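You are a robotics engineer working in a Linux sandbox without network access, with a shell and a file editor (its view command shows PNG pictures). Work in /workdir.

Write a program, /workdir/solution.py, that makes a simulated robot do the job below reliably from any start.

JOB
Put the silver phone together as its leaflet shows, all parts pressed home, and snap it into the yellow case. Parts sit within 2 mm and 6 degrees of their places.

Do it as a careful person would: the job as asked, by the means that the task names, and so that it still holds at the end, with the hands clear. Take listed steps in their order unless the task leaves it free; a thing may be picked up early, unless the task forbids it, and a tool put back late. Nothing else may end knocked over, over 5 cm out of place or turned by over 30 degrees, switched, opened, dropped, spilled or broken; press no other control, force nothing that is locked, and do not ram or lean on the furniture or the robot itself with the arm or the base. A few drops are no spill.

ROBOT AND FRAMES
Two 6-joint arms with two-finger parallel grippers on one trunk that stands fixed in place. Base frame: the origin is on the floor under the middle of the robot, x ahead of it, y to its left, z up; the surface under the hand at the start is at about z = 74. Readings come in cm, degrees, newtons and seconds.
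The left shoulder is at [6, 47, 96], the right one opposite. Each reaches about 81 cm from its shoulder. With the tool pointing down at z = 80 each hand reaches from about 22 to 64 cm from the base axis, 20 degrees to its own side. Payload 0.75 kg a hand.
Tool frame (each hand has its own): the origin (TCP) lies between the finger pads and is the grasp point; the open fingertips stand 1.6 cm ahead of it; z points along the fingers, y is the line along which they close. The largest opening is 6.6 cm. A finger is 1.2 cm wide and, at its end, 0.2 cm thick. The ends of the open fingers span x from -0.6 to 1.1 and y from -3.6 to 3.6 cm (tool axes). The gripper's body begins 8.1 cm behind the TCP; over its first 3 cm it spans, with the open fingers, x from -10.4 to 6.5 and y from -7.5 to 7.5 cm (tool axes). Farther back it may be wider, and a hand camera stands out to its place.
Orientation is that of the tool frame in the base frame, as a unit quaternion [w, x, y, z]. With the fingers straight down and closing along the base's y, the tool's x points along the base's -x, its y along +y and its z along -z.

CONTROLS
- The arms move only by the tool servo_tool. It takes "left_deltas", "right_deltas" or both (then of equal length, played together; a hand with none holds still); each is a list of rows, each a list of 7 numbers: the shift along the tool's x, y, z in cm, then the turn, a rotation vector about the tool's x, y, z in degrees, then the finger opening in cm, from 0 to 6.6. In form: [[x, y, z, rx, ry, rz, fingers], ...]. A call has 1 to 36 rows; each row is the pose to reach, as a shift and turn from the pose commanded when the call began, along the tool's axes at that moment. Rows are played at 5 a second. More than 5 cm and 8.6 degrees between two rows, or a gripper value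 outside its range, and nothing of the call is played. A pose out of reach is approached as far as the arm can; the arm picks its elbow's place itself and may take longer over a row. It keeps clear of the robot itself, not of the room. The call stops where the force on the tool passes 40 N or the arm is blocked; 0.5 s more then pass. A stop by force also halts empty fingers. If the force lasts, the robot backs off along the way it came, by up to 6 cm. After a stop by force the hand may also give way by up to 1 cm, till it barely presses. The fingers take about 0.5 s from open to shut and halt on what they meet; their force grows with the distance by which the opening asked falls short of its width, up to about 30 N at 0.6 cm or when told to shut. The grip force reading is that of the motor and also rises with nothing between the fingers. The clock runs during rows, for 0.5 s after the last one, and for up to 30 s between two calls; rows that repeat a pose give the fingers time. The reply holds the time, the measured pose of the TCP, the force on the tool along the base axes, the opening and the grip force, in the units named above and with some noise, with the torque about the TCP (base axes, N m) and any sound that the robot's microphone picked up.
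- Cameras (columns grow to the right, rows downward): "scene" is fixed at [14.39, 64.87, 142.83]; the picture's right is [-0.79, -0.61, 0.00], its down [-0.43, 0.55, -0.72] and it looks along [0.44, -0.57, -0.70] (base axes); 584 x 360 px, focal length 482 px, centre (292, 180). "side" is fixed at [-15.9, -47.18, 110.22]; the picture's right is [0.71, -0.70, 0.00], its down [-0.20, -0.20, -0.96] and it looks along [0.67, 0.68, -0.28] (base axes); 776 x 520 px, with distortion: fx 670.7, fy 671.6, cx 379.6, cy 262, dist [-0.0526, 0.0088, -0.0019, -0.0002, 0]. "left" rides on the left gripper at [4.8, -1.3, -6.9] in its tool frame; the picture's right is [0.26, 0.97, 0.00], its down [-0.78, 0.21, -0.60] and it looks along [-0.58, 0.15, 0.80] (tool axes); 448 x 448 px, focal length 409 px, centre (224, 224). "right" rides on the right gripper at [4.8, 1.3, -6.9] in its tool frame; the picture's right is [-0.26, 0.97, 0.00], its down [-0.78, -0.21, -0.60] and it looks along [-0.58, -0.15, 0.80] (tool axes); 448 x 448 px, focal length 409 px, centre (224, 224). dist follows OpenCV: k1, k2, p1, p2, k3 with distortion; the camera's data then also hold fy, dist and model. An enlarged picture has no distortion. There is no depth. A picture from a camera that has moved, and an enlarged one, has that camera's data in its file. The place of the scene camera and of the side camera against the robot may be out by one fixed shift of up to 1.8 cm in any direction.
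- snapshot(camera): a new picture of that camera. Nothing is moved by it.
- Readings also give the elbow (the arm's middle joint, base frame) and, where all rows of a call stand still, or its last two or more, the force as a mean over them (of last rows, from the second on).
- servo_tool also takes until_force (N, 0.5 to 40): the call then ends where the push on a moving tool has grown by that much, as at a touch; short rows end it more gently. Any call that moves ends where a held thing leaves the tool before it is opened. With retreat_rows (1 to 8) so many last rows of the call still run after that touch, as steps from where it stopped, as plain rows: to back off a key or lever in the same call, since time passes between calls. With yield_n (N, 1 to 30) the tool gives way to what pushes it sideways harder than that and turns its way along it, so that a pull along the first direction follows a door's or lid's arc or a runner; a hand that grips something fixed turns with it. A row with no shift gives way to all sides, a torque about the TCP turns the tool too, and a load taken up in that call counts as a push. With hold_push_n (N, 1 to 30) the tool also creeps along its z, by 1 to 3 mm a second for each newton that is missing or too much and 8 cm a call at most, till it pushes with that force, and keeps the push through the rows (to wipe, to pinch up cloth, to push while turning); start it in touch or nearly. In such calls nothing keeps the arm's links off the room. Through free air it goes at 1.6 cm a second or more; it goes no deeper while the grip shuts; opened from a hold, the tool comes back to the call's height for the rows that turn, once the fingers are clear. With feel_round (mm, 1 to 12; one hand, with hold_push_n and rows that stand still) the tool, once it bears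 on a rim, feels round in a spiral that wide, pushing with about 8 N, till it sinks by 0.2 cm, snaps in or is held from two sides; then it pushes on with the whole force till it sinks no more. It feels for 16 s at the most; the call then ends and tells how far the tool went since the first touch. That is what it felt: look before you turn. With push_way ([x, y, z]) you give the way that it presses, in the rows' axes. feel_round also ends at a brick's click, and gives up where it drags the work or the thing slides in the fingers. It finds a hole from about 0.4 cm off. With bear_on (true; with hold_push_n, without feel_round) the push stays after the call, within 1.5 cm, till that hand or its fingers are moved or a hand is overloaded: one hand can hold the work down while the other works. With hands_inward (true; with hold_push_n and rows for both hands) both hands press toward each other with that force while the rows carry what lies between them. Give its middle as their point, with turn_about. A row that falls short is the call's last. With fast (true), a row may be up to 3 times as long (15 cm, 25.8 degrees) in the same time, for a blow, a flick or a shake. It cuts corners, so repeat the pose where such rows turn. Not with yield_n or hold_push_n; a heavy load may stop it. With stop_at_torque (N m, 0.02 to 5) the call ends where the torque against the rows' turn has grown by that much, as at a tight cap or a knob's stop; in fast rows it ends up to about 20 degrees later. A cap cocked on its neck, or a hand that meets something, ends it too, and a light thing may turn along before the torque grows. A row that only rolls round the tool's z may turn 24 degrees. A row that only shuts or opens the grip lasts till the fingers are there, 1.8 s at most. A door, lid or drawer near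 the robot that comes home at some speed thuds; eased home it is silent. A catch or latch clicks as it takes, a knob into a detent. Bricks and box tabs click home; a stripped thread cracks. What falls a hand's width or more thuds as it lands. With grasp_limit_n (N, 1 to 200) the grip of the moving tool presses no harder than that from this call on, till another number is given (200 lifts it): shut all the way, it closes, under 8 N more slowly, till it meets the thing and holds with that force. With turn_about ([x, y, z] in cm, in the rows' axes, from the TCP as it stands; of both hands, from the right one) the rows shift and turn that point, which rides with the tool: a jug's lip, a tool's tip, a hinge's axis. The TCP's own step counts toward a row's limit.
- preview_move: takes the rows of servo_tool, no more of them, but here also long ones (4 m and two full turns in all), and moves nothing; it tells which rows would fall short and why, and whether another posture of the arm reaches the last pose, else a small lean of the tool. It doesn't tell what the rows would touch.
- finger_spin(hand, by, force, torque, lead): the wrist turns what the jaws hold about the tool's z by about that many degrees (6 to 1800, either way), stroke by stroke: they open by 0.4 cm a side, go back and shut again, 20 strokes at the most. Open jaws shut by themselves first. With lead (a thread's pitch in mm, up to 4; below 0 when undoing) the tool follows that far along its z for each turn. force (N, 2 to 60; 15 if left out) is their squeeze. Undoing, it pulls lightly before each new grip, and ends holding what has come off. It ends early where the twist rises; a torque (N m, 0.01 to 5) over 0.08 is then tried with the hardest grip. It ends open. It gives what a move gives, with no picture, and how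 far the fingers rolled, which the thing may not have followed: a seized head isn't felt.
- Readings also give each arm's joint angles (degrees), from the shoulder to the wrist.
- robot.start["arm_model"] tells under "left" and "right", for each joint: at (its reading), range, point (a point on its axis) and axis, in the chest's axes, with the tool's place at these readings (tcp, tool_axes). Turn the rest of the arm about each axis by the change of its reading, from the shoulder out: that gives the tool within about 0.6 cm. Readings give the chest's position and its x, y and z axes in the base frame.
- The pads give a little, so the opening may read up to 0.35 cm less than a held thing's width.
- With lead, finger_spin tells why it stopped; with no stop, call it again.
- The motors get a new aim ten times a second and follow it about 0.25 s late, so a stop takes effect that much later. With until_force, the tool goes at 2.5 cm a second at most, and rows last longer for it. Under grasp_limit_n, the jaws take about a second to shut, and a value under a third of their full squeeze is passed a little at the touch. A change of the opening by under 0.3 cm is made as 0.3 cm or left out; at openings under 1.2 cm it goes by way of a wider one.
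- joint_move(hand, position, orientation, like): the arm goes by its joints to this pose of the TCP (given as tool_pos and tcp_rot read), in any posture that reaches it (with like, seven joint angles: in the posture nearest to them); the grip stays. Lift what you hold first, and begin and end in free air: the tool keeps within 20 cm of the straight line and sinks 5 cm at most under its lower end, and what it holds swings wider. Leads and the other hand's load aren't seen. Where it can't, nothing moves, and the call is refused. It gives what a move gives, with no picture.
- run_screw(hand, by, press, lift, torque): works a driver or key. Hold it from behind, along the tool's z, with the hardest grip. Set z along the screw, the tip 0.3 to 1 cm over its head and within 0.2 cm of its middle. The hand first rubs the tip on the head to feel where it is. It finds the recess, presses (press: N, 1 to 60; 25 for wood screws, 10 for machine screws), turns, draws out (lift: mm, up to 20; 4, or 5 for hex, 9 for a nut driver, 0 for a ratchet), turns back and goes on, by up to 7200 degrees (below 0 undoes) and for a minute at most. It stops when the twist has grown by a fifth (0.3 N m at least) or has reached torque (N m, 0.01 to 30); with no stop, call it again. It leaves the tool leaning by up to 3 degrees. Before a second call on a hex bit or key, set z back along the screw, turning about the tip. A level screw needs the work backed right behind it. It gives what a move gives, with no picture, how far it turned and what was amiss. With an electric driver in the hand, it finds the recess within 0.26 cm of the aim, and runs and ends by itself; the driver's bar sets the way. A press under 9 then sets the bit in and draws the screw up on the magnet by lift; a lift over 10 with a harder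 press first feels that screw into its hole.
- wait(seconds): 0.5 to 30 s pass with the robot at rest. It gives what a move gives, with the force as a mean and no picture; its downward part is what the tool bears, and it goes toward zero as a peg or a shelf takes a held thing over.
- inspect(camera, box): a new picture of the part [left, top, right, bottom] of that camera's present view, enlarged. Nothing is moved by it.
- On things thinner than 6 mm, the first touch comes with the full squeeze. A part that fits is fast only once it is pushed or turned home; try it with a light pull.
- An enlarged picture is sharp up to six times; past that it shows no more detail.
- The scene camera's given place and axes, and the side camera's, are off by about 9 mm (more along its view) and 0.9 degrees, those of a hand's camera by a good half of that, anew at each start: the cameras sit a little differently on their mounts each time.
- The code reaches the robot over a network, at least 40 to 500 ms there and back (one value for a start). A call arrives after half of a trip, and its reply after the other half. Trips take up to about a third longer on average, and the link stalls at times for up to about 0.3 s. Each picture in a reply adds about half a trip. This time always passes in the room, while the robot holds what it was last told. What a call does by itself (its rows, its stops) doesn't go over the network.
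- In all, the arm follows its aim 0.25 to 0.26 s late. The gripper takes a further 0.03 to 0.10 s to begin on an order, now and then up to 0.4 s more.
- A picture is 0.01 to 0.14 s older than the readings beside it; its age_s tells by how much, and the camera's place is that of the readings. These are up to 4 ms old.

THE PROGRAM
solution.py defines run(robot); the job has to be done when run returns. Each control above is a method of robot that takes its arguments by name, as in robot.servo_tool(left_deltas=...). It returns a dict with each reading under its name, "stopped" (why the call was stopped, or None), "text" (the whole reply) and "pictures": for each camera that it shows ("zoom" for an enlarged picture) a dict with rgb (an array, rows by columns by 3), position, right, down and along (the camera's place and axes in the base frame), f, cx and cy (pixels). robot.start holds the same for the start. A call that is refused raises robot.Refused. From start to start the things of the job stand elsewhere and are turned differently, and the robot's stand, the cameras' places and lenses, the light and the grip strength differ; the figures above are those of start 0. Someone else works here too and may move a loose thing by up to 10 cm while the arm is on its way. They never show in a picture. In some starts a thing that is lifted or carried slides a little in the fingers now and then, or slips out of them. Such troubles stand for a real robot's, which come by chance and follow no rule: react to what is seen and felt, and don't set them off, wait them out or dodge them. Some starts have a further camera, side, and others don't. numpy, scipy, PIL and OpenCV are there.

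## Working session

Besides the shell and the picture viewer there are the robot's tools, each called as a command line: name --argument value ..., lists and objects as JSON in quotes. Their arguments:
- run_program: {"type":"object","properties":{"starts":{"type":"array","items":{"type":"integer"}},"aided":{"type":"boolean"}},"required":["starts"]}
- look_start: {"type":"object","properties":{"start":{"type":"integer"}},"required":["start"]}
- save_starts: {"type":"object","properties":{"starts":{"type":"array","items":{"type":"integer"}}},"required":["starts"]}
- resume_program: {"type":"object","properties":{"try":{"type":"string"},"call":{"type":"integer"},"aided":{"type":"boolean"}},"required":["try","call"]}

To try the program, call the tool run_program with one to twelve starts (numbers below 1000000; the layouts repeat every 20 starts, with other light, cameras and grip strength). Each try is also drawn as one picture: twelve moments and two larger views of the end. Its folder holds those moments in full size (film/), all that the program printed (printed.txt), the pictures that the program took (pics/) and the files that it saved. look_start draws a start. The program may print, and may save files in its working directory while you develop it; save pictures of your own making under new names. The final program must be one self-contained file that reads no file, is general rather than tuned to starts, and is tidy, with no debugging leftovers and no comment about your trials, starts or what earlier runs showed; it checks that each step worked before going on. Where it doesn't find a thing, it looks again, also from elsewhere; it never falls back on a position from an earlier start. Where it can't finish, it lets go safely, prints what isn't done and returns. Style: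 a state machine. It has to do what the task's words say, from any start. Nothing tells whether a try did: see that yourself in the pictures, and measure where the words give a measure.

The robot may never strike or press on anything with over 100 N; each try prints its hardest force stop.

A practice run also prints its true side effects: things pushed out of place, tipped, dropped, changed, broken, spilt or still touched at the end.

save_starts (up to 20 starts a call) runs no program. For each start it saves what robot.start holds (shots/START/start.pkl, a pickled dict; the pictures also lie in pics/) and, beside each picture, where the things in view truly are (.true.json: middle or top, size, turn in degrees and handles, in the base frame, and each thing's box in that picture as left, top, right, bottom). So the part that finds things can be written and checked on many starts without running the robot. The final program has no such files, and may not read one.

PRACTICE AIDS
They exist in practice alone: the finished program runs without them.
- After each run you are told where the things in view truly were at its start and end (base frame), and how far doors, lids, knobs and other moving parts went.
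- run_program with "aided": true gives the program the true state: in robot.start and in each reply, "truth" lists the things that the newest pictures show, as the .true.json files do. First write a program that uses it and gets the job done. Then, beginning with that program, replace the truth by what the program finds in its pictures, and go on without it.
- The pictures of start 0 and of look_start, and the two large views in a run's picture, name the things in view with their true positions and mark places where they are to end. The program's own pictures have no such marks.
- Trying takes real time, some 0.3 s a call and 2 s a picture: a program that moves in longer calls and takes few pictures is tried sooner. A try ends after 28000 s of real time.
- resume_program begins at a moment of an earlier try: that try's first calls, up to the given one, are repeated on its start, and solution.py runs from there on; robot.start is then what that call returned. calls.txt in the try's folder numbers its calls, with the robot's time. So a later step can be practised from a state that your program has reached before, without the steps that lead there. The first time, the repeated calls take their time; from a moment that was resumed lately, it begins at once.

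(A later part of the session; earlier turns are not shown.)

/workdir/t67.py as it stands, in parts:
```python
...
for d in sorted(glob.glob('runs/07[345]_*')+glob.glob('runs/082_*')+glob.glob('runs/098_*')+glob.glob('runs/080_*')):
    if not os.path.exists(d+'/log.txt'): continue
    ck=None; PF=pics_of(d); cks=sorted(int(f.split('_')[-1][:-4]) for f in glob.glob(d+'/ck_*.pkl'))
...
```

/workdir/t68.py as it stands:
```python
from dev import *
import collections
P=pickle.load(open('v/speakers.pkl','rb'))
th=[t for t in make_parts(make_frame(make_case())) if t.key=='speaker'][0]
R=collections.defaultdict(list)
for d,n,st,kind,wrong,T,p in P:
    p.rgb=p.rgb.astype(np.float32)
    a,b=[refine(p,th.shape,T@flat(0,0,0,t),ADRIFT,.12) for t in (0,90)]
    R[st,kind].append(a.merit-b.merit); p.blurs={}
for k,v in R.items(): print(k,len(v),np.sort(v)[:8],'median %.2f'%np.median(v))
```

```bash
cd /workdir && cat src/g_find.py src/j_plan.py
```

```text
# ---------------------------------------------------------------- finding things in a hand's pictures

ADRIFT = np.array([1.5, 1.5, 0.8, 8, 8, 6])     # how little is known of a thing that may lie on others
FLAT = np.array([1.5, 1.5, 0.03, 0.1, 0.1, 6])  # and of one that lies flat on something known


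def camera_of(picture):
    return picture.arm.hand_at(picture.q) @ picture.arm.mount


def middle_of(picture):
    """The spot of the table in the middle of the picture."""
    C = camera_of(picture)
    return C[:3, 3] + C[:3, 2] * (TABLE - C[2, 3]) / C[2, 2]


def refine(picture, shape, guess, spread, reach):
    """Fits the shape from this guess, whose edges may be 'reach' cm out."""
    finest = max(0.02, 1.5 * guess[2, 3] / picture.f)
    steps = max(3, math.ceil(math.log(max(reach, finest) / finest) / math.log(1.7)) + 1)
    return fit([picture], shape, guess, spread, np.geomspace(max(reach, finest), finest, steps))


def hunt(picture, thing, plane, half, swing, lifts, spread, count=3, coarse=1.0, shape=None):
    """Fits of the thing, the best first, within 'half' cm and 'swing' degrees of a pose on or near a plane (base frame)."""
    shape, plane = shape or thing.shape, inv(camera_of(picture)) @ plane
    cell = coarse * max(0.04 + 0.012 * thing.size.max() * min(1, half / 3), 1.6 * norm(plane[:3, 3]) / picture.f)
    step = math.degrees(3.5 * cell / norm(thing.size[:2]))
    swing = min(swing, thing.turns / 2)
    yaws = np.linspace(-swing, swing, 2 * math.ceil(swing / step) + 1)
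    seeds = [seed for lift in lifts for seed in search(picture, shape, plane @ pose((0, 0, lift)), half, yaws, cell, count)]
    seeds.sort(key=lambda seed: -seed[0])
    fits = [refine(picture, shape, T, spread, 2.5 * cell) for _, T in seeds[:count + len(lifts) // 2] if T[2, 3] > 3]
    return sorted(fits, key=lambda found: -found.merit)


def is_plain(picture, thing, T, border, shades):
    """Whether the top of the thing at this pose (camera axes), but for a border, is of one colour to within so many shades."""
    view, clear = from_above(picture, T @ pose((0, 0, thing.size[2])), thing.size[:2].min() / 2 - border, 0.05)
    return clear.mean() > 0.5 and cv2.medianBlur(view, 5)[clear].std(0).max() < shades


def strange_corners(picture, things, plane, half, cell):
    """A map, on this plane, of the corners that the picture shows away from the outlines of these things."""
    view = inv(camera_of(picture))
    band = math.ceil(0.6 * picture.f / norm((view @ plane)[:3, 3]))
    for thing in things:
        for outline, share in itertools.product(thing.outlines, (0, 0.5, 1)):
            pixels = picture.project(carry(view @ thing.T, np.insert(outline.corners, 2, share * outline.z, axis=1)))
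            cv2.polylines(picture.clear, [np.round(pixels).clip(-2e4, 2e4).astype(np.int32)], True, 0, band)
    top, clear = from_above(picture, view @ plane, half, cell)
    gx, gy = np.gradient(cv2.medianBlur(top, 5), axis=(1, 0))
    sharp = clear[..., None] * np.clip((np.hypot(gx, gy) - 8) / 8, 0, 1) / (gx * gx + gy * gy + 1)
    xx, yy, xy = [cv2.GaussianBlur((sharp * product).mean(2), (0, 0), 0.6 / cell) for product in (gx * gx, gy * gy, gx * gy)]
    return ((xx + yy) / 2 - np.hypot((xx - yy) / 2, xy)).T


def right_way_round(picture, thing, found, spread):
    """The best of the ways in which the thing's outline could lie there."""
    square = thing.size[0] < 1.4 * thing.size[1] and thing.size[1] < 1.4 * thing.size[0]
    turns = [turn for turn in range(0, thing.turns, 90 if square else 180) if turn]
    twins = [refine(picture, thing.shape, found.T @ flat(0, 0, 0, turn), spread, 0.12) for turn in turns]
    as_before = lambda twin: thing.T is not None and not thing.half_seen and abs(yaw_of(inv(thing.T) @ camera_of(picture) @ twin.T)) < 45
    return max([found] + twins, key=lambda twin: twin.merit + 0.04 * as_before(twin))


# ---------------------------------------------------------------- which hand takes a thing, how, and where to

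UTMOST = 59.5       # the wrist's greatest distance from the shoulder in fetching a thing
REACH = 58.0        # and in putting it down
STEADY = 54.0       # the distance up to which the arm is steady enough for fine work
SPARE = 7           # degrees that a plan leaves to the joints
BODY = np.array([(x, y, -9.7) for x in (-10.8, 6.6) for y in (-7.5, 7.5)])      # corners of the gripper's body
FINGER = np.array([(x, y, -h) for h in (0, 0.08, 0.16, 0.25, 0.4, 0.6, 0.85, 1.2, 1.7, 2.4)
                   for x in np.linspace(-TIP_HALF + FAR_EDGE[0] * h, TIP_HALF + OUTER_EDGE[0] * h, 9 if h == 0 else 5)
                   for y in (0, TIP_THICK + OUTER_EDGE[1] * h)])
MEETING = TABLE + 12.5      # the height at which one hand passes a thing to the other
LET_GO = 0.35       # by how much the jaws open to let a thing go


@dataclass
class Plan:
    thing: Thing
    arm: Arm
    grasp: Grasp
    cost: float
    site: np.ndarray = None     # where the thing is to be put down, unless that is its seat
    shove: np.ndarray = None    # for a thing that is slid rather than lifted: the pose to aim at, in its seat's axes

    @property
    def goal(self):
        return self.thing.base.T @ self.thing.seat if self.site is None else self.site


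class Planner:
    def __init__(self, bench):
        self.bench = bench
        self.shunned = []       # poses in which a hand has failed to take a thing

    def clearance(self, hand, width, opening, thing, margin, brush=0.0):
        """How high the fingers stay, as they close, over whatever lies within the margin of them, this thing apart.

        Their slanting backs may push things aside by 'brush' cm."""
        tips = [FINGER[FINGER[:, 2] == 0] + (0, y, 0) for y in np.arange(width / 2, opening / 2, 0.25)]
        finger = np.vstack([*tips, FINGER + (0, opening / 2, 0)])
        margins = np.tile(np.interp(-finger[:, 2], (0, 0.25), (margin, margin - brush)), 2)[:, None, None]
        points = carry(hand, np.r_[finger, finger * (1, -1, 1)])
        least = points[:, 2].min() - TABLE
        for other in self.bench.lying(thing):
            beneath = other in self.bench.risers and not thing.lost and norm(other.T[:2, 3] - thing.T[:2, 3]) < 0.5
            if not beneath and norm(other.T[:2, 3] - hand[:2, 3]) < norm(other.size) / 2 + opening / 2 + 3:
                inside, solids = carry(inv(other.T), points)[:, None], np.array(other.solids)
                over = (np.maximum(solids[:, 0] - inside, inside - solids[:, 1]) < margins)[..., :2].all(2)
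                least = min(least, np.where(over, inside[..., 2] - solids[:, 1, 2], np.inf).min())
        return least

    def release_height(self, thing, hand, width, least):
        """The least height over this pose at which the fingers can open without touching anything."""
        return float(np.clip(0.03 - self.clearance(hand, width, width + LET_GO - 0.05, thing, 0.04), least, least + 1.5))

    def strain(self, arm, hand):
        """What speaks against this pose: a stretched arm, or a gripper that hangs low or comes near to something."""
        body = carry(hand, BODY)
        if arm.stretch(hand) > UTMOST or body[:, 2].min() < TABLE + 2.5 or off_trunk(hand @ inv(TIP)) < 0:
            return math.inf
        low, stretch = max(0, TABLE + 4.5 - body[:, 2].min()), arm.stretch(hand)
        return self.bench.chart.crowding(hand) + 3 * low + 0.05 * max(0, stretch - STEADY + 2) ** 2 + 2 * max(0, stretch - REACH)

    @staticmethod
    def reaches(arm, hand):
        return all(arm.angles_for(raised(hand, z), SPARE) is not None for z in (0, 4))

    def transfer(self, thing, lean, site=None, reach=REACH, ways=None):
        """The best way to take the thing to this site, or to its seat, leaning and reaching there no more than that."""
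        best = Plan(thing, None, None, math.inf, site)
        goal = best.goal
        options = [(grasp.cost + self.strain(arm, thing.T @ grasp.hand) + self.strain(arm, goal @ grasp.hand), arm, grasp)
                   for arm in self.bench.arms for grasp in ways or thing.grasps
                   if abs(grasp.lean) <= lean and arm.stretch(goal @ grasp.hand) <= reach]
        for cost, arm, grasp in sorted(options, key=lambda option: option[0]):
            if cost >= best.cost:
                break
            lift = max(0, 0.04 - self.clearance(thing.T @ grasp.hand, grasp.width, grasp.opening, thing, 0.06, 0.12))
            if lift > grasp.bite - 0.03:
                continue
            grasp = replace(grasp, hand=raised(grasp.hand, lift), bite=grasp.bite - lift)
            take, put = thing.T @ grasp.hand, goal @ grasp.hand
            cost += np.interp(grasp.bite, (0.03, 0.12, 0.18, 0.23, 0.28, 0.4), (16, 8, 4, 1.5, 0.3, 0))
            cost += 0.4 * abs(grasp.lean) * (thing.thin and grasp.bite < 0.2)
            cost += 3 * np.clip(-0.1 - self.clearance(take, grasp.width, grasp.opening, thing, 0.25), 0, 0.3)
            cost += 2 * sum(norm(between(take, old) * (1, 1, 3, 0.1, 0.1, 0.1)) < 0.7 for old in self.shunned)
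            if cost < best.cost and self.reaches(arm, take) and self.reaches(arm, put):
                if site is None:
                    cost += 5 * (self.release_height(thing, put, grasp.width, thing.drop) - thing.drop)
                best = min(best, Plan(thing, arm, grasp, cost, site), key=lambda plan: plan.cost)
        return best if best.arm else None

    def pick_up(self, thing):
        """A plan that only takes hold of the thing."""
        plan = self.transfer(thing, 12, thing.T) or self.transfer(thing, 35, thing.T, UTMOST)
        return plan and replace(plan, site=None)

    def slide(self, thing, lie):
        """A plan that slides a thing with one edge on a rib downhill, against the far wall of its seat, where it drops in."""
        axis = np.argmax(np.abs(lie[:2, 3]))
        plan = self.transfer(thing, 35, ways=[replace(grasp, cost=grasp.cost + 3 * abs(grasp.hand[axis, 1])) for grasp in thing.grasps])
        return plan and replace(plan, shove=pose((*0.06 * np.clip(lie[:2, 2] * thing.size[:2] / (RIB - FLOOR), -1, 1), lie[2, 3])))

    def squeeze(self, thing, lie):
        """A plan that does the same for a part that clings to the frame: one finger takes that edge, the other the frame's far side."""
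        axis = np.argmax(np.abs(lie[:2, 3]))
        side = np.sign(lie[axis, 3])
        span = (thing.base.size[axis] + thing.size[axis]) / 2 + side * (thing.seat @ lie)[axis, 3] + 0.15
        edge = replace(thing.outlines[0], z=thing.outlines[0].z + RIB - FLOOR - lie[2, 3])
        ways = [grasp for grasp in grasps(edge, (0, 180) if axis else (90, 270), 0.25, (0, -0.3, 0.3), span, rooms=(0.4, 0.16))
                if span < OPEN - 0.4 and grasp.hand[axis, 3] * side < 0]
        plan = ways and self.transfer(thing, 35, ways=ways)
        return plan and replace(plan, shove=np.eye(4))

    def sites(self, thing, arms):
        """Free places within these arms' reach where the thing could be put down, each with a cost for being cramped."""
        taken = cells_in(*[other.footprint() for other in self.bench.lying(thing)])
        room = depth_within(reshaped(self.bench.chart.bare, cv2.MORPH_CLOSE, CELL) & ~taken)
        spots = GRID[::3, ::3][room[::3, ::3] > thing.size[:2].min() / 2]
        spots = spots[[self.span(arms, pose((*spot, TABLE))) < REACH + 4 for spot in spots]]
        points = np.stack(np.meshgrid(*[np.linspace(-s / 2, s / 2, int(s) + 2) for s in thing.size[:2]]), -1).reshape(-1, 2)
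        for yaw in yaw_of(thing.T) + np.arange(0, 360, 20):
            gaps = at_spots(room, spots[:, None] + points @ rot([0, 0, yaw])[:2, :2].T).min(1)
            for spot, gap in zip(spots[gaps > 0.9], gaps[gaps > 0.9]):
                yield 0.6 * max(0, 2 - gap), flat(*spot, TABLE, yaw)

    def shift(self, thing, drawback, sequel=lambda site: 0):
        """A plan that takes the thing to the free place with the least drawback, and with the cheapest sequel."""
        ranked = [(cost + drawback(site) + 0.02 * norm(site[:2, 3] - thing.T[:2, 3]) + 0.004 * abs(yaw_of(site @ inv(thing.T))), site)
                  for cost, site in self.sites(thing, self.takers(thing, 35))]
        ranked.sort(key=lambda entry: entry[0])
        plans = []
        for cost, site in ranked[:12] + ranked[12:200:8] + ranked[200:1000:40] + ranked[1000::200]:
            plan = self.transfer(thing, 35, site)
            cost += plan.cost + sequel(site) if plan else math.inf
            if cost < math.inf:
                plans.append((cost, plan))
                if len(plans) == 8:
                    break
        return min(plans, key=lambda entry: entry[0])[1] if plans else None

    def takers(self, thing, lean):
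        """The arms that can reach the thing."""
        return [arm for arm in self.bench.arms
                if any(abs(grasp.lean) <= lean and self.strain(arm, thing.T @ grasp.hand) < math.inf for grasp in thing.grasps)]

    @staticmethod
    def span(arms, T):
        """How far the nearest of these arms has to stretch to work upright at this place."""
        return min((norm(T[:3, 3] + (0, 0, 21.6) - arm.shoulder) for arm in arms), default=math.inf)

    def awkward(self, arms, T):
        """How ill this place suits these arms: it may be far from them, or too near the trunk."""
        return float(np.interp(self.span(arms, T), (48, 52, STEADY, REACH, 66), (0, 0.3, 1, 2.5, 5)) + max(0, 28.5 - T[0, 3]))

    def set_aside(self, thing):
        frame = self.bench.frame.T
        arms = [arm for arm in self.bench.arms if self.span([arm], frame) < REACH] or self.bench.arms
        return self.shift(thing, lambda site: self.awkward(arms, site) - 0.1 * min(15, norm(site[:2, 3] - frame[:2, 3])))

    def bring_seat(self, steps, urgent):
        """A plan that brings the seats of these steps to the arms that can take their things, the first above all if that is urgent."""
        thing = steps[0]
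        needs = [(self.takers(part, 35 if part is thing else 24) or self.bench.arms, part.seat, 3 if urgent and part is thing else 0.5)
                 for part in steps if part.base is thing.base and not part.lost]

        def drawback(site):
            return sum(weight * self.awkward(arms, site @ seat) for arms, seat, weight in needs)

        def sequel(site):
            plan = self.transfer(thing, 35, site @ thing.seat)
            return plan.cost if plan else math.inf

        plan = self.shift(thing.base, drawback, sequel)
        return plan if plan and drawback(plan.site) < drawback(thing.base.T) - 1.2 else None

    def bring_thing(self, thing):
        """A plan that takes the thing to where an arm that works at its seat can reach it."""
        seat = thing.base.T @ thing.seat
        nearest = min(self.bench.arms, key=lambda arm: self.span([arm], seat))
        return self.shift(thing, lambda site: self.awkward([nearest], site))

    def meeting(self, giver, taker):
        """Poses in which the hands face each other with their jaws crossed, and the giver's load between them."""
        facing = rot([-math.copysign(90, giver.shoulder[1] - taker.shoulder[1]), 0, 0])
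        for x, swing, roll, cross in itertools.product((38, 35, 42, 46), (0, 20, -20), range(0, 360, 90), (90, -90)):
            T = flat(x, 0, MEETING, swing) @ pose(turn=facing) @ flat(0, 0, 0, roll)
            giving = T @ inv(giver.held)
            taking = T @ flat(0, 0, 0, yaw_of(giver.held @ DOWN) + cross)
            if all(arm.angles_for(pose_, 5) is not None and self.strain(arm, pose_) < 1 for arm, hand in ((giver, giving), (taker, taking))
                   for pose_ in (hand, raised(backed(hand, 8), 6))):
                return giving, taking
        raise Trouble("the hands can't meet")

    def serves(self, arm, hand):
        return self.strain(arm, hand) < 2 and self.reaches(arm, hand)

    def resting_place(self, thing, arm, grasp):
        """A free place near its seat where this arm can set down a thing that it holds so."""
        drawback = lambda site: self.awkward([arm], site) + 0.05 * norm(site[:2, 3] - thing.base.T[:2, 3])
        for _, site in sorted(self.sites(thing, [arm]), key=lambda entry: entry[0] + drawback(entry[1])):
            if self.serves(arm, site @ grasp.hand):
                return raised(site, 0.15)
        raise Trouble("there is no room for the " + thing.name)

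    def pokes(self, T, arm):
        """The hands, and their poses, that can press at this place, the best first."""
        options = []
        for other, turn, lean in itertools.product(self.bench.arms, (0, 90, 180, 270), LEANS):
            tilt = pose((0, 0, TIP_HALF * abs(math.sin(math.radians(lean)))), rot([0, lean, 0]))
            hand = flat(*T[:3, 3], yaw_of(T) + turn) @ tilt @ DOWN
            effort = 0.004 * norm(between(other.hand, hand)[3:]) + 0.5 * (other is not arm)
            options.append((self.strain(other, hand) + 0.1 * abs(lean) + effort, other, hand))
        for cost, other, hand in sorted(options, key=lambda option: option[0]):
            if cost < math.inf and self.reaches(other, hand):
                yield other, hand

    def poke(self, T, arm):
        best = next(self.pokes(T, arm), None)
        if best is None:
            raise Trouble("no hand can press there")
        return best

    def sweeps(self, spot, arm, turn):
        """Ways to pass the fingertips over this spot: each with its cost, its arm, its pose there and its direction."""
        for rank, (other, hand) in enumerate(itertools.islice(self.pokes(pose((*spot, TABLE)), arm), 8)):
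            for aside in range(-150, 181, 30):
                way = rot([0, 0, turn + aside])[:, 0]
                brink = not at_spots(self.bench.chart.low, spot + np.outer((3, 5), way[:2])).all()
                yield rank / 10 + abs(aside) / 300 + brink, other, hand, way

    def stroke(self, thing, spot, arm, turn):
        """The hand that best brushes over a thing at this spot, clear of the others, and its poses at both ends.

        It goes the way of 'turn' if that is as good as any."""
        options = []
        for cost, other, hand, way in self.sweeps(spot, arm, turn):
            path = [pose(way * along) @ hand for along in np.linspace(-2.4, 1.2, 7)]
            ground = max(-self.clearance(place, 0, 0.3, thing, 0.25) for place in path)
            height = max(ground + 0.3, 0.65 - self.clearance(hand, 0, 0.05, thing, -0.1))
            options.append((cost + height, other, raised(path[0], height), raised(path[-1], height)))
        return self.cheapest(options, "no hand can brush over the " + thing.name)

    def push(self, thing, arm):
        """The hand that best pushes a thing to a handier spot nearby, and its poses at both ends."""
        spot, height, options = thing.T[:2, 3], thing.T[2, 3] - TABLE + min(0.1, thing.size[2] - 0.25), []
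        for cost, other, hand, way in self.sweeps(spot, arm, yaw_of(thing.T)):
            behind = np.max((spot - thing.footprint()) @ way[:2]) + 0.7
            path = [pose(way * along) @ hand for along in np.linspace(-behind, 3.7 - behind, 7)]
            path = [raised(place, height) for place in path]
            grazes = sum(max(0, -self.clearance(place, 0, 0.3, thing, 0.15)) for place in path)
            rubs = sum(cv2.intersectConvexConvex(thing.footprint(along / 5, pose(way * along) @ thing.T), near.footprint())[0]
                       for along in (1, 2, 3) for near in self.bench.lying(thing))
            options.append((cost + 2 * grazes + rubs + self.awkward([other], pose(way * 3) @ thing.T), other, path[0], path[-1]))
        return self.cheapest(options, "no hand can push the " + thing.name)

    def cheapest(self, options, complaint):
        """The arm and the poses of the cheapest option that is within reach."""
        for _, arm, *ends in sorted(options, key=lambda option: option[0]):
            if all(self.serves(arm, end) for end in ends):
                return arm, *ends
        raise Trouble(complaint)

    def other_side(self, arm, hand):
        """This pose, turned about the fingers as far as the arm allows."""
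        turned = [hand @ flat(0, 0, 0, side * turn) for turn in (150, 120, 90, 60, 30) for side in (1, -1)]
        return next((view for view in turned if self.strain(arm, view) < 0.8 and self.reaches(arm, view)), hand)
```

```bash
cd /workdir && cat rs.sh tr.py; ls runs | tail -40; df -h /workdir | tail -1; nproc; free -g | head -2
```

```text
#!/bin/bash
# usage: rs.sh key=value ...   (run=, call=, until=, state=, setbacks=, clock=)
python3 - "$@" <<'P'
import sys,json
d={}
for a in sys.argv[1:]:
    k,v=a.split('=',1); d[k]=int(v) if v.isdigit() else v
json.dump(d,open('/workdir/cfg.json','w')); print(d)
P
cat > /workdir/solution.py <<'P'
import sys; sys.path.insert(0,'/workdir')
import tr
def run(robot): tr.go(robot)
P
from dev import *
import dev,os,traceback
CFG=json.load(open('/workdir/cfg.json')) if os.path.exists('/workdir/cfg.json') else {}
LOG=[]; IMS=[]; LAB=[]
def log(*a):
    s=' '.join(str(x) for x in a); open('log.txt','a').write(s+'\n')
class Counted:
    def __init__(s,robot,n=0):
        s.robot,s.n,s.start,s.Refused=robot,n,robot.start,robot.Refused; s.truth={t['name']:t for t in robot.start.get('truth',[])}; s.clock=robot.start['clock']; s.pics=0; s.when={}
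    def __getattr__(s,k):
        f=getattr(s.robot,k)
        def g(**kw):
            s.n+=1
            try: r=f(**kw)
            except s.Refused as e: log('  [%d] refused'%s.n,e); raise
            s.clock=r.get('clock',s.clock); s.pics+=k in('snapshot','inspect'); s.last=r
            for t in r.get('truth',[]): s.truth[t['name']]=t; s.when[t['name']]=s.n
            if r.get('stopped'): log('  [%d] stopped:'%s.n,r['stopped'])
            for l in r.get('text','').split('\n'):
                if l.startswith('heard'): log('  [%d]'%s.n,l)
            return r
        return g
NAMES={'frame':'silver phone frame','case':'yellow phone case','logic':'green logic board','shield':'steel shield lid','earpiece':'earpiece speaker','camera':'camera module','charger':'blue charging board','motor':'vibration motor','speaker':'square loudspeaker','battery':'slim red battery','screen':'black touch screen'}
J=[None]
def true(thing):
    r=J[0].robot; t=r.truth.get(NAMES.get(thing.key)) or next((v for k,v in r.truth.items() if thing.key in k),None)
    return t
def tstr(thing):
    t=true(thing)
    return '' if not t else f"true {t['centre'][:2]} z{t['foot_top_z']} yaw {t['yaw']} tilt {t.get('tilt')}"
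def pstr(T): return f"({T[0,3]:.2f},{T[1,3]:.2f},{T[2,3]:.2f}) yaw {yaw_of(T):.1f} tilt {tilt_of(T):.1f}"
def show(im,label): IMS.append(im); LAB.append(f'{J[0].robot.n} {label}')
_note=Bench.note
def note(self,picture,thing,found,*a,**k):
    old=thing.T; T=_note(self,picture,thing,found,*a,**k)
    log(f'  [{J[0].robot.n}] see {thing.key} s{found.score:.2f} v{found.seen:.2f}',pstr(T),'' if old is None else f'moved {between(old,T)}',tstr(thing))
    if len(found.found)==len(thing.shape.top): show(draw(picture,thing.shape,found.T,found.found,False,400),thing.key)
    else: show(draw(picture,thing.shape,found.T,None,False,400),thing.key)
    return T
Bench.note=note
_match=Bench.match
def match(self,picture,thing,*a,**k):
    try: return _match(self,picture,thing,*a,**k)
    except Lost:
        p,sh,f=max(RF[-3:],key=lambda r:r[2].merit); log('  measure failed',thing.key,round(f.score,2),round(f.seen,2),tstr(thing))
        show(draw(p,sh,f.T,f.found,False,400),'LOST '+thing.key); raise
Bench.match=match
def vec(T): return between(np.eye(4),T)
_fuse=dev.fuse
def fuse(a,b):
    T=_fuse(a,b); log('  FUSED',vec(a.T),vec(b.T),'=>',vec(T),tstr(J[0].steps[0])); return T
dev.fuse=fuse
_follow=Bench.follow
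def follow(self,arm,thing,T,*a,**k):
    RF.clear(); R=_follow(self,arm,thing,T,*a,**k); p,sh,f=RF[0]; show(draw(p,sh,f.T,f.found,False,400),'follow '+thing.key)
    log(f'  [{arm.robot.n}] follow {thing.key} s{f.score:.2f} v{f.seen:.2f}',between(T,R)); return R
Bench.follow=follow
_refine=dev.refine; RF=[]
def refine(picture,shape,*a,**k):
    f=_refine(picture,shape,*a,**k); RF.append((picture,shape,f)); del RF[:-12]; return f
dev.refine=refine
_lal=Job.look_at_load
def look_at_load(self,*a,**k):
    old=self.arm.held; RF.clear()
    try: return _lal(self,*a,**k)
    finally:
        if RF:
            p,sh,f=max(RF,key=lambda r:r[2].merit); show(draw(p,sh,f.T,f.found,False,400),'held')
            log(f'  [{self.robot.n}] held s{f.score:.2f} v{f.seen:.2f} moved',between(old,self.arm.held),'opening',self.arm.opening,pstr(self.arm.hand@self.arm.held),tstr(self.arm.load))
Job.look_at_load=look_at_load
_ease=Arm.ease; MISSED=set()
def ease(self,hand,across,upward,point=(0,0,0),*a,**k):
    job=J[0]; key=self.load and self.load.key
    if key in str(CFG.get('miss','')).split(',') and sys._getframe(1).f_code.co_name=='lower' and job.plan.site is None and key not in MISSED:
        rng=np.random.default_rng(int(abs(job.robot.start['left_tool_pos'][0])*1000)+len(key)*7+ord(key[0])+CFG.get('seed',0)); ang=rng.choice(8)*np.pi/4; d=rng.uniform(.12,.2)*np.array([np.cos(ang),np.sin(ang),0])
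        hand=pose(job.seat[:3,:3]@d)@hand; MISSED.add(key); log('  MISS on purpose',key,d)
    n=self.robot.n; m=lambda:np.r_[carry(hand,point)-carry(self.hand,point),between(self.hand,hand)[5]]; m0=m()
    r=_ease(self,hand,across,upward,point,*a,**k); log(f'  [{self.robot.n}] ease {self.robot.n-n} calls',m0,'->',m(),r); return r
Arm.ease=ease
_glide=Arm.glide; DROPPED=set()
def glide(self,hand,*a,**k):
    job=J[0]; key=self.load and self.load.key; names=[f.name for f in traceback.extract_stack()[-9:]]
    if key and key in str(CFG.get('drop','')).split(',') and key not in DROPPED and 'lower' in names and norm(hand[:2,3]-self.hand[:2,3])>3 and key==job.steps[0].key:
        DROPPED.add(key); rng=np.random.default_rng(int(abs(job.robot.start['left_tool_pos'][0])*1000)+len(key)*7+ord(key[0])+CFG.get('seed',0))
        if rng.random()<CFG.get('chance',100)/100:
            f=rng.uniform(.1,1); end=job.plan.goal@job.plan.grasp.hand; P=self.hand[:3,3]+f*(end-self.hand)[:3,3]*(1,1,0)
            mid=pose(P,nudge(self.hand,f*between(self.hand,hand))[:3,:3]); tip=np.r_[rng.normal(size=2)*(14 if self.load.size.max()<5.5 else 4),0].clip(-25,25)
            mid=next((m for m in (mid@pose(turn=rot(tip)),mid,self.hand) if self.angles_for(m,3) is not None and job.planner.strain(self,m)<math.inf),self.hand)
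            if CFG.get('toss'):
                other=[a for a in job.bench.arms if a is not self][0]; sg=np.sign(self.shoulder[1])
                c=[flat(x,sg*y,TABLE+z,0)@pose(turn=rot([-sg*ang,0,0]))@flat(0,0,0,roll)@inv(self.held) for ang in (112,104,96) for z in (9,11,13) for x,y in ((33,11),(35,9),(38,6)) for roll in range(0,360,90)]
                mid=next(m for m in c if self.angles_for(m,3) is not None and job.planner.strain(self,m)<1 and self.angles_for(raised(backed(m,4),8),3) is not None)
                _glide(self,raised(self.hand,14),None,3); _glide(self,raised(backed(mid,4),8),None,3)
                _glide(self,mid,None,3); T=mid@self.held; self.jaws(self.opening+.9); self.jaws(0); log('  TOSS on purpose',key,pstr(T))
                _glide(self,raised(backed(mid,4),8),None,3); _glide(self,flat(*T[:2,3],TABLE+14,0)@DOWN,None,3); self.aim,self.aim_known=self.tool,False
                raise Trouble('tossed on purpose')
            _glide(self,mid,None,3); self.jaws(self.opening+.9); self.jaws(0); log('  DROP on purpose',key,pstr(mid@self.held)); self.aim,self.aim_known=self.tool,False
            raise Trouble('dropped on purpose')
    return _glide(self,hand,*a,**k)
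Arm.glide=glide
_bear=Arm.bear_down
def bear_down(self,hand,forces):
    n=self.robot.n; r=_bear(self,hand,forces); force=forces[self.robot.n-n-2]; log(f'  [{self.robot.n}] bear {force}',self.hand[:3,3]-hand[:3,3],'low %.2f'%(r-hand[2,3]),REC[-2]['force']); return r
Arm.bear_down=bear_down
_play=Arm.play; REC=[]
def play(self,aims,grip=None,**o):
    q0,t0,A=self.q,self.clock,self.solve(self.aim,self.q); aims=list(aims); Q=[]
    for T in aims: Q.append(self.solve(T,Q[-1] if Q else A))
    try: return _play(self,aims,grip,**o)
    finally:
        l=self.robot.last
        REC.append(dict(n=self.robot.n,side=self.side,t0=t0,t=self.clock,q0=q0,q=self.q,aim0=A,aims=np.array(Q),raw=np.array(l[self.side+'_joint angles'])[JOINTS],force=self.force,torque=np.array(l[self.side+'_torque']),load=self.load and self.load.key,who=sys._getframe(1).f_code.co_name,J=self.chain(self.q)[1],tool=self.tool))
Arm.play=play
_peer=Bench.peer; VIEWS=[]
def peer(self,*a,**k):
    p=_peer(self,*a,**k)
    if p is not None and CFG.get('views'): VIEWS.append(p)
    return p
Bench.peer=peer
_ss=Bench.strange_spot
def strange_spot(self,pictures,near,apart):
    s=_ss(self,pictures,near,apart); log('  STRANGE',s,'near',near,tstr(J[0].stray))
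    for p in pictures:
        im=p.rgb.astype(np.uint8).copy(); cv2.circle(im,tuple(p.project(carry(inv(camera_of(p)),[[*s,TABLE+.6]]))[0].astype(int).tolist()),20,(255,0,0),1); show(im,'strange')
    return s
Bench.strange_spot=strange_spot
_po=Bench.pick_out
def pick_out(self,picture,thing,*a):
    r=_po(self,picture,thing,*a); log(f'  [{J[0].robot.n}] pick_out',thing.key,'back' if thing.face_down else 'face',[(round(f.merit,2),(camera_of(z)@f.T)[:3,3].round(1).tolist(),round(tilt_of(camera_of(z)@f.T)))+((bool(is_plain(z,thing,f.T,.17,10)),) if thing.face_down else ()) for z,f in r]); return r
Bench.pick_out=pick_out
_clasp=Arm.clasp
def clasp(self,grasp,squeeze):
    _clasp(self,grasp,squeeze); log(f'  [{self.robot.n}] clasp',self.side,'width %.2f'%grasp.width,'opening',self.opening,'force',self.robot.last[self.side+'_gripper_force'])
Arm.clasp=clasp
_sf=Job.sight_face
def sight_face(self,face,T,*a):
    RF.clear()
    try:
        R=_sf(self,face,T,*a); log(f'  [{self.robot.n}] face',between(T,R),'in hand',vec(inv(self.helper.hand)@R@DOWN)); return R
    finally:
        p,sh,f=max(RF,key=lambda r:r[2].merit); show(draw(p,sh,f.T,f.found,False,400),'face %.2f'%f.score)
Job.sight_face=sight_face
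_park=Bench.park
def park(self,arm):
    _park(self,arm); job=J[0]
    if sys._getframe(1).f_code.co_name=='part_hands' and job.arm.load: job.look_at_load(0.25); log('   grip',job.robot.last.get(job.arm.side+'_gripper_force'))
Bench.park=park
def attach(job,r):
    job.robot=r
    for a in job.bench.arms: a.robot=r
def flush(name):
    if IMS:
        sheet(IMS,name+'.jpg',min(4,len(IMS)),400,LAB); IMS.clear(); LAB.clear()
class Stop(Exception): pass
def traced(name):
    f=getattr(Job,name)
    def g(self):
        r=self.robot; attach(self,None)
        for a in self.bench.arms: a.lens.blurs={}; a.lens.rgb=a.lens.rgb.astype(np.uint8)
        pickle.dump((self,name,r.truth),open(f'ck_{r.n}.pkl','wb')) if r.n!=getattr(r,'saved',-1) else None
        r.saved=r.n; attach(self,r)
        key=self.steps[0].key if self.steps else '-'
        if CFG.get('until')==f'{name} {key}' or CFG.get('until')==key or r.clock>CFG.get('clock',1e9) or self.setbacks>=CFG.get('setbacks',99): raise Stop
        J.append(len(self.steps))
        if J[1]-J[-1]>=CFG.get('steps',99): raise Stop
        log(f'[{r.n}] t={r.clock:.0f} {name.upper()} {key}'); t=time.process_time(); n=r.n
        try: return f(self)
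        except (Trouble,r.Refused) as e: log('  TROUBLE',e); print(f'[{r.n}] {name} {key}:',end=' '); raise
        finally:
            flush(f's{n:04d}_{name}_{key}')
            if name=='check' and self.lie is not None: log('  LIE',key,vec(self.lie),'true tilt',(true(self.steps[0]) or {}).get('tilt'))
            if name in("choose","set_right") and self.plan:
                p=self.plan; log(f'  plan {p.thing.key} {p.arm.side} turn {yaw_of(p.grasp.hand@DOWN):.0f} at {p.grasp.hand[:3,3]} lean {p.grasp.lean} room {p.grasp.opening-p.grasp.width:.1f} bite {p.grasp.bite:.2f} cost {p.cost:.2f}','seat' if p.site is None else 'site '+pstr(p.site),f'cpu {time.process_time()-t:.1f}')
    g.__name__=name; g.plain=f; setattr(Job,name,g)
for _n in CFG.get('states','survey choose search topple push size_up grasp pinch lift lower check set_right press next_step back_off put_back slide offer take_over finish').split():
    if hasattr(Job,_n): traced(_n)
def go(robot):
    if CFG.get('run'):
        if CFG.get('calls'): CFG['run'],CFG['call']=[(a,int(b)) for a,b in (x.split(':') for x in CFG['calls'].split(',')) if os.path.basename(os.getcwd()).split('_')[1]==a.split('_')[1]][0]
        job,name,truth=pickle.load(open(f"/workdir/runs/{CFG['run']}/ck_{CFG['call']}.pkl",'rb')); r=Counted(robot,CFG['call']); r.truth={**truth,**r.truth}; attach(job,r)

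        if os.path.exists('/workdir/patch.py'): exec(open('/workdir/patch.py').read(),{**globals(),'job':job})
        state=getattr(job,CFG.get("state") or name)
    else: r=Counted(robot); job=Job(r); state=None
    J[0]=job
    try: job.run(state)
    except Stop: print('stopped by cfg')
    except Exception: traceback.print_exc(); flush('crash')
    pickle.dump(REC,open('rec.pkl','wb'))
    if VIEWS:
        attach(job,None)
        for p in VIEWS: p.blurs={}; p.rgb=p.rgb.astype(np.uint8)
        pickle.dump((job,VIEWS),open('views.pkl','wb'))
    print('calls',r.n,'pics',r.pics,'clock',round(r.clock))
082_start126
082_start127
083_start122
084_start122
085_start122
086_start122
087_start122
088_start122
089_start122
090_start1000
090_start1001
090_start1002
090_start1003
090_start1004
090_start1005
090_start1006
090_start1007
090_start1008
090_start1009
091_start1007
092_start1007
093_start1007
094_start1007
095_start1007
096_start1007
097_start1007
098_start101
098_start103
098_start106
098_start108
099_start1010
099_start1011
099_start1012
099_start1013
099_start1014
099_start1015
099_start1016
099_start1017
099_start1018
099_start1019
/dev/vda        252G   28G   54G  35% /
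2
               total        used        free      shared  buff/cache   available
Mem:               3           0           2           0           1           3
```

```bash
cd /workdir && sed -i "s|if not os.path.exists(d+'/log.txt'): continue|if not os.path.exists(d+'/log.txt') or not os.path.exists(d+'/calls.txt'): continue|" t67.py && timeout 550 python3 t67.py 2>&1 | tail -5 && python3 t68.py
```

```text
180 wrong []
('SURVEY', 'see speaker') 28 [0.06 0.08 0.08 0.09 0.09 0.09 0.09 0.09] median 0.11
('GRASP', 'see speaker') 46 [0.01 0.03 0.05 0.07 0.07 0.07 0.07 0.07] median 0.11
('LOWER', 'held') 34 [-0.07 -0.06 -0.06 -0.04  0.01  0.01  0.01  0.01] median 0.04
('CHECK', 'see speaker') 68 [-0.02 -0.01 -0.01 -0.    0.    0.    0.01  0.01] median 0.05
('CHOOSE', 'see speaker') 2 [0.08 0.11] median 0.10
('GRASP', 'held') 2 [0.05 0.06] median 0.05
```

```bash
cd /workdir && cp -r src old/src_ctx16 && grep -n "half_seen" src/*.py && cat patch_base.py && for s in 118 119 120 121 123 124 125 126 127; do echo -n "$s: "; grep -m1 "CHOOSE speaker" runs/082_start$s/log.txt; done; ls runs/082_start118 | head; cat src/e_arm.py
```

```text
src/d_things.py:74:        self.T, self.lost, self.level, self.half_seen = None, True, False, False
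src/g_find.py:65:    as_before = lambda twin: thing.T is not None and not thing.half_seen and abs(yaw_of(inv(thing.T) @ camera_of(picture) @ twin.T)) < 45
src/i_bench.py:246:            thing.half_seen = False
src/i_bench.py:326:            thing.half_seen = bool(self.lying_on(thing))
src/k_job.py:49:            if item.lost and (needed or item.T is not None) or needed and item.half_seen and not bench.lying_on(item):
_b=job.bench
if not hasattr(_b.case,'face_down'):
    _c=make_case(); _f=make_frame(_c); _new={t.key:t for t in [_c,_f,*make_parts(_f)]}
    for _t in [*_b.boards,_b.pad,*_b.risers,_b.case,_b.frame,*_b.parts]:
        _n=_new.get(_t.key); _t.face_down=False; _t.reverse=_n and _n.reverse; _t.prods=_n.prods if _n else []
        for _g in _t.grasps: _g.pinches=True
    _k=len(_f.solids)
    if not any(np.allclose(np.array(_f.solids[4]),np.array(s)) for s in _b.frame.solids): _b.frame.solids=list(_b.frame.solids)+_f.solids[4:16]
    _b.frame.slack=_f.slack
    for _a in _b.arms: _a.snaps=int(getattr(_a,'snapped',False))+getattr(_a,'snaps',0)
    job.helper=None
    if job.plan is not None: job.plan.shove=None
_c=make_case(); _f=make_frame(_c); _new={t.key:t for t in make_parts(_f)}
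for _t in _b.parts:
    if _t.face_down: _t.shape=_new[_t.key].reverse[0]
    else: _t.reverse=_new[_t.key].reverse
118: [336] t=524 CHOOSE speaker
119: [346] t=588 CHOOSE speaker
120: [406] t=604 CHOOSE speaker
121: [387] t=542 CHOOSE speaker
123: [376] t=595 CHOOSE speaker
124: [346] t=509 CHOOSE speaker
125: [326] t=511 CHOOSE speaker
126: [350] t=499 CHOOSE speaker
127: [350] t=499 CHOOSE speaker
calls.txt
ck_0.pkl
ck_107.pkl
ck_112.pkl
ck_118.pkl
ck_120.pkl
ck_123.pkl
ck_136.pkl
ck_145.pkl
ck_150.pkl


# ---------------------------------------------------------------- an arm

JOINTS = [0, 1, 3, 4, 5, 6]     # waist, shoulder, elbow, forearm roll, wrist pitch and roll among the readings
STIFFNESS = np.array([430, 430, 520, 700, 700, 700])    # N cm for each degree that a joint is short of its aim
# Degrees by which a joint's aim must lead it to hold it up, and further to move it: a fixed part, and one for each cm of reach.
SAG = np.array([[0, -0.07, -0.22, 0, -0.03, 0], [0, -0.0284, 0, 0, 0, 0]])
FRICTION = np.array([[0.15, 0.42, 0.42, 0.18, 0.29, 0.23], [0, 0.0153, 0, 0, 0, 0]])
NIMBLE = np.array([0.17, 0.15, 0.15, 0.35, 0.35, 1.5])      # how freely each joint is used for the last millimetres
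URGE = np.array([1.0, 0.95, 0.8, 0.9, 0.8, 0.6])            # the share of its friction by which it is then led
SLIGHT = np.array([0.04, 0.07, 0.07, 0.08, 0.11, 0.12])     # and the step under which that share is less
TRUNK_EDGE = (17.8, 82)                 # x and z of the trunk's front edge, which can stand over the table
TRUNK_FRONT, TRUNK_TOP = 17.3, 92       # the robot keeps these points of its gripper (tool axes) out of its trunk
GRIPPER = np.array([(x, y * side, z) for side in (1, -1) for x, y, z in
                    [(6.4, 3, -8.9), (2.5, 8, -8.9), (-2.5, 8, -8.9), (-6.2, 3, -8.9), (-10.4, 2, -15)]])


def off_trunk(tool):
    points = carry(tool, GRIPPER)
    return np.maximum(points[:, 0] - TRUNK_FRONT, points[:, 2] - TRUNK_TOP).min()


class Trouble(Exception):
    """A step can't go on as planned."""


class Arm:
    """One arm. 'hand' is where the fingertips truly are: the readings, mended by what the camera has shown."""

    def __init__(self, robot, side):
        self.robot, self.side = robot, side
        start, model = robot.start, robot.start["arm_model"][side]
        chest = pose(start["chest position"], np.array(start["chest axes"]).T)
        axes = np.array(model["axis"])[JOINTS] @ chest[:3, :3].T
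        self.axes = axes / np.linalg.norm(axes, axis=1, keepdims=True)
        self.pivots = carry(chest, np.array(model["point"])[JOINTS])
        self.shoulder = self.pivots[1]
        self.home, self.limits = np.array(model["at"])[JOINTS], np.array(model["range"])[JOINTS]
        self.home_tool = self.tool_of(start)
        self.errors = np.zeros(15)      # of the joints' zeros, of the fingertips' place on the wrist and of the shoulder's place
        self.q = self.home
        self.read(start)
        self.aim, self.aim_known, self.grip, self.parked = self.tool, False, OPEN, False
        self.berth = flat(26, math.copysign(34, self.shoulder[1]), 100, 0) @ DOWN       # where it waits
        self.snaps = 0      # that were heard while this arm moved, less those that popped open again
        self.load, self.held = None, None       # the thing between the fingers, and its pose in the hand's axes
        picture = Picture(start["pictures"][side])
        self.given_mount = inv(self.tool) @ picture.given
        self.lens = picture
        self.mount = inv(find_mount(picture, self.opening, inv(TIP) @ self.given_mount).T)

    # Readings and geometry.

    def tool_of(self, reply):
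        w, x, y, z = reply[self.side + "_tcp_rot"]
        return pose(reply[self.side + "_tool_pos"], Rotation.from_quat([x, y, z, w]).as_matrix())

    def read(self, reply):
        self.tool, self.clock = self.tool_of(reply), reply["clock"]
        self.q = self.solve(self.tool, np.array(reply[self.side + "_joint angles"])[JOINTS])
        self.opening = reply[self.side + "_grip_width"]
        self.force = np.array(reply[self.side + "_wrist_force"])

    def chain(self, q):
        """The tool's pose at these joint angles, and its change with each of them."""
        T, axes, pivots = np.eye(4), [], []
        for axis, pivot, angle in zip(self.axes, self.pivots, q - self.home):
            axes.append(T[:3, :3] @ axis)
            pivots.append(carry(T, pivot))
            R = rot(axis * angle)
            T = T @ pose(pivot - R @ pivot, R)
        T = T @ self.home_tool
        return T, np.c_[np.radians(np.cross(axes, T[:3, 3] - pivots)), axes].T

    def solve(self, tool, q):
        for _ in range(25):
            T, J = self.chain(q)
            miss = np.r_[tool[:3, 3] - T[:3, 3], rotvec(tool @ inv(T))]
            if norm(miss) < 1e-4:
                break
            step = np.linalg.solve(J.T @ J + 1e-6 * np.eye(6), J.T @ miss)
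            q = q + step * min(1, 20 / np.abs(step).max())
        return q

    def hand_at(self, q, errors=None):
        errors = self.errors if errors is None else errors
        return pose(errors[12:]) @ nudge(self.chain(q + errors[:6])[0] @ TIP, errors[6:12])

    @property
    def hand(self):
        return self.hand_at(self.q)

    def levers(self, point):
        """How far this point, riding on the hand, moves for a degree of each joint."""
        tool, J = self.chain(self.q + self.errors[:6])
        return J[:3] + np.radians(np.cross(J[3:].T, point - self.errors[12:] - tool[:3, 3])).T

    def stretch(self, hand):
        """How far the wrist is from the shoulder with the fingertips there."""
        return norm(carry(hand, (0, 0, -21.6)) - self.shoulder)

    def bearing(self, point):
        return math.degrees(math.atan2(point[1] - self.shoulder[1], point[0] - self.shoulder[0]))

    def angles_for(self, hand, spare=0.0):
        """The joint readings that put the fingertips there with so many degrees to spare, or None."""
        if self.stretch(hand) > 62:
            return None
        tool = pose(-self.errors[12:]) @ hand @ inv(nudge(TIP, self.errors[6:12]))
        q = np.array([self.home[0], 25, 85, 0, 70, self.home[5]])
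        q[0] += wrap(self.bearing(carry(hand, (0, 0, -21.6))) - self.bearing(self.chain(q)[0][:3, 3])) * self.axes[0, 2]
        T, J = self.chain(q)
        q[5] += yaw_of(tool @ inv(T)) * np.sign(J[5, 5])
        q = self.solve(tool, q)
        if norm(between(self.chain(q)[0], tool)) > 0.01:
            return None
        q = wrap(q - self.errors[:6])
        room = np.minimum(q - self.limits[:, 0], self.limits[:, 1] - q).min()
        free = room > 2 + spare / 4 and q[2] > 18 + spare and q[4] > 8 + spare / 2
        return q if free and off_trunk(self.chain(q)[0]) > 0.4 + spare / 15 else None

    # Moves.

    def play(self, aims, grip=None, **options):
        """Sends the tool through these commanded poses."""
        self.grip = self.grip if grip is None else float(np.clip(grip, 0, OPEN))
        path = [self.aim]
        for aim in aims:
            last, step = path[-1], between(path[-1], aim)
            count = max(1, math.ceil(norm(step[:3]) / 4.7), math.ceil(norm(step[3:]) / 8.2))
            path += [nudge(last, step * k / count) for k in range(1, count + 1)]
        for first in range(1, len(path), 20):
            part = path[first:first + 20]
            rows = [[*map(float, between(self.aim, T)), self.grip] for T in part]
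            reply = self.robot.servo_tool(**{self.side + "_deltas": rows}, **options)
            self.read(reply)
            self.aim = part[-1]
            self.snaps += sum(line.count("snap") - line.count("pop") for line in reply["text"].splitlines() if line.startswith("heard"))
            if reply["stopped"] or "as far as the arm can" in reply["text"]:
                self.aim, self.aim_known = self.tool, False
                raise Trouble(reply["stopped"] or "the " + self.side + " arm fell short")

    def command(self, q, way=0):
        """The pose to command for these joint angles, with each joint led by that share of its friction."""
        reach = (1, norm((carry(self.chain(q)[0], (0, 0, -20)) - self.shoulder)[:2]))
        return self.chain(q + reach @ SAG + way * (reach @ FRICTION))[0]

    def reset_aim(self):
        """Goes a little higher by the joints, through free air. The commanded pose is known afterwards."""
        q = self.angles_for(raised(self.hand, 2))
        self.aim = self.command(self.q if q is None else q)
        x, y, z, w = Rotation.from_matrix(self.aim[:3, :3]).as_quat().tolist()
        self.read(self.robot.joint_move(hand=self.side, position=self.aim[:3, 3].tolist(), orientation=[w, x, y, z],
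                                        like=self.robot.start[self.side + "_joint angles"]))
        self.aim_known = True

    def glide(self, hand, grip=None, stride=4.0):
        """Takes the fingertips there along a straight line, and leaves the joints at rest."""
        goal = self.angles_for(hand)
        if goal is None:
            raise Trouble("the " + self.side + " arm can't reach that far")
        start, (A, B) = self.q, (self.tool, self.chain(goal)[0])
        count = max(1, math.ceil(norm(B[:3, 3] - A[:3, 3]) / stride), math.ceil(np.abs(goal - start).max() / 7))
        path = [start]
        for t in np.arange(1, count + 1) / count:
            q = start + t * (goal - start)
            tool = pose(A[:3, 3] + t * (B[:3, 3] - A[:3, 3]), self.chain(q)[0][:3, :3])
            while t < 1 and off_trunk(tool) < 0.6:
                tool[0, 3] += 0.2
            straight = self.solve(tool, q)
            path.append(straight if np.abs(straight - q).max() < 30 and straight[2] > 15 else q)
        ways = np.clip(np.diff(path, axis=0) / 0.1, -1, 1)
        aims = [self.command(q, way) for q, way in zip(path[1:], ways)]
        self.play(aims + [self.command(goal, 0.9 * ways[-1])] * (1 if stride < 2 else 2) + [self.command(goal)], grip)

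    def ease(self, hand, across, upward, point=(0, 0, 0), turn=1.0, tries=20):
        """Eases a point of the hand to its place in this pose, to within so many cm and degrees.

        Gives how far it dipped below that place on the way, or infinity if it didn't get there."""
        trim, lows = np.zeros(6), []
        for _ in range(tries):
            here = carry(self.hand, point)
            miss, twist = carry(hand, point) - here, rotvec(hand @ inv(self.hand))
            lows.append(miss[2])
            if norm(miss[:2]) < across and abs(miss[2]) < upward and abs(twist[2]) < turn:
                return max(lows)
            if len(lows) > 4 and max(lows[-4:]) < -0.13 and lows[-1] < lows[-4] + 0.1:      # it stands on something
                break
            scale = np.array([0.05, 0.05, 0.05, 0.5, 0.5, 0.3])
            effects = np.r_[self.levers(here), self.chain(self.q)[1][3:]] / scale[:, None]
            step = np.linalg.lstsq(np.r_[effects, np.diag(1 / NIMBLE)], np.r_[np.r_[miss, twist] / scale, np.zeros(6)], rcond=None)[0]
            goal, lead = self.q + step, URGE * np.clip(step / SLIGHT, -1, 1)
            # The arm ignores very small changes of its command, so the shoulder's aim is first moved within its friction.
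            wake = np.r_[lead[0], lead[1] - math.copysign(0.35, lead[1]), lead[2:]]
            self.play([self.command(goal + trim, way) for way in (wake, lead, lead, 0)])
            trim = np.clip(trim + 0.6 * (goal - self.q), -1.5, 1.5)
        return math.inf

    def jaws(self, grip, **options):
        self.play([self.aim] * 2, grip, **options)

    def clasp(self, grasp, squeeze):
        self.jaws(min(grasp.opening, grasp.width + 0.4))
        self.jaws(0, grasp_limit_n=squeeze)

    def holds(self, width):
        return self.grip == 0 and self.opening > 0.05 and abs(self.opening - width) < 0.45

    def bear_down(self, hand, forces):
        """Presses straight down there with each force in turn until something snaps, and only then eases off.

        Gives the height of the fingertips at the hardest push."""
        q, snaps = self.angles_for(hand), self.snaps
        lead = np.degrees(self.levers(hand[:3, 3]).T @ (0, 0, -1)) / STIFFNESS
        for before, force in zip([0, *forces], forces):
            goals = [q + push * lead for push in [*np.linspace(before, force, 6), force, force]]
            self.play([self.command(goal, np.clip((goal - self.q) / 0.4, -1, 1)) for goal in goals])
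            if self.snaps > snaps:
                break
        low = self.hand[2, 3]
        self.play([self.command(q + share * force * lead) for share in (0.6, 0.3, 0)])
        return low

    # Pictures.

    def look(self, points=None):
        """A picture of the hand's camera, enlarged round these points (base frame) if any are given."""
        if points is None:
            picture = Picture(self.robot.snapshot(camera=self.side)["pictures"][self.side])
        else:
            size = len(self.lens.rgb)
            pixels = self.lens.project(carry(inv(self.hand @ self.mount), points)).clip(0, size)
            half = int(np.clip(np.ptp(pixels, axis=0).max() / 2 + 12, size / 12 + 1, size / 2))
            u, v = np.clip((pixels.min(0) + pixels.max(0)) / 2, half, size - half).astype(int).tolist()
            reply = self.robot.inspect(camera=self.side, box=[u - half, v - half, u + half, v + half])
            picture = Picture(reply["pictures"]["zoom"])
        return self.adopt(picture)

    def adopt(self, picture):
        picture.arm, picture.q = self, self.solve(picture.given @ inv(self.given_mount), self.q)
        cover_fingers(picture, self.mount, self.opening)
        camera = self.hand_at(picture.q) @ self.mount
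        x, z = camera[0, 3] - TRUNK_EDGE[0], camera[2, 3] - TRUNK_EDGE[1]
        if x < 5 and z > 1:
            picture.cover_beyond((z, 0, -x) @ camera[:3, :3])
        return picture

    def viewpoint(self, point, distance, swing=0.0):
        """A pose of the hand from which its camera looks at this point, as nearly from above as the arm allows."""
        for lean in (14, 7, 0, -10, -20, -30):
            hand = flat(0, 0, 0, self.bearing(point) + swing) @ pose(turn=rot([0, lean, 0])) @ DOWN
            hand[:3, 3] = point - carry(hand @ self.mount, (0, 0, distance))
            if self.angles_for(hand, 10) is not None:
                return hand
        return None
```

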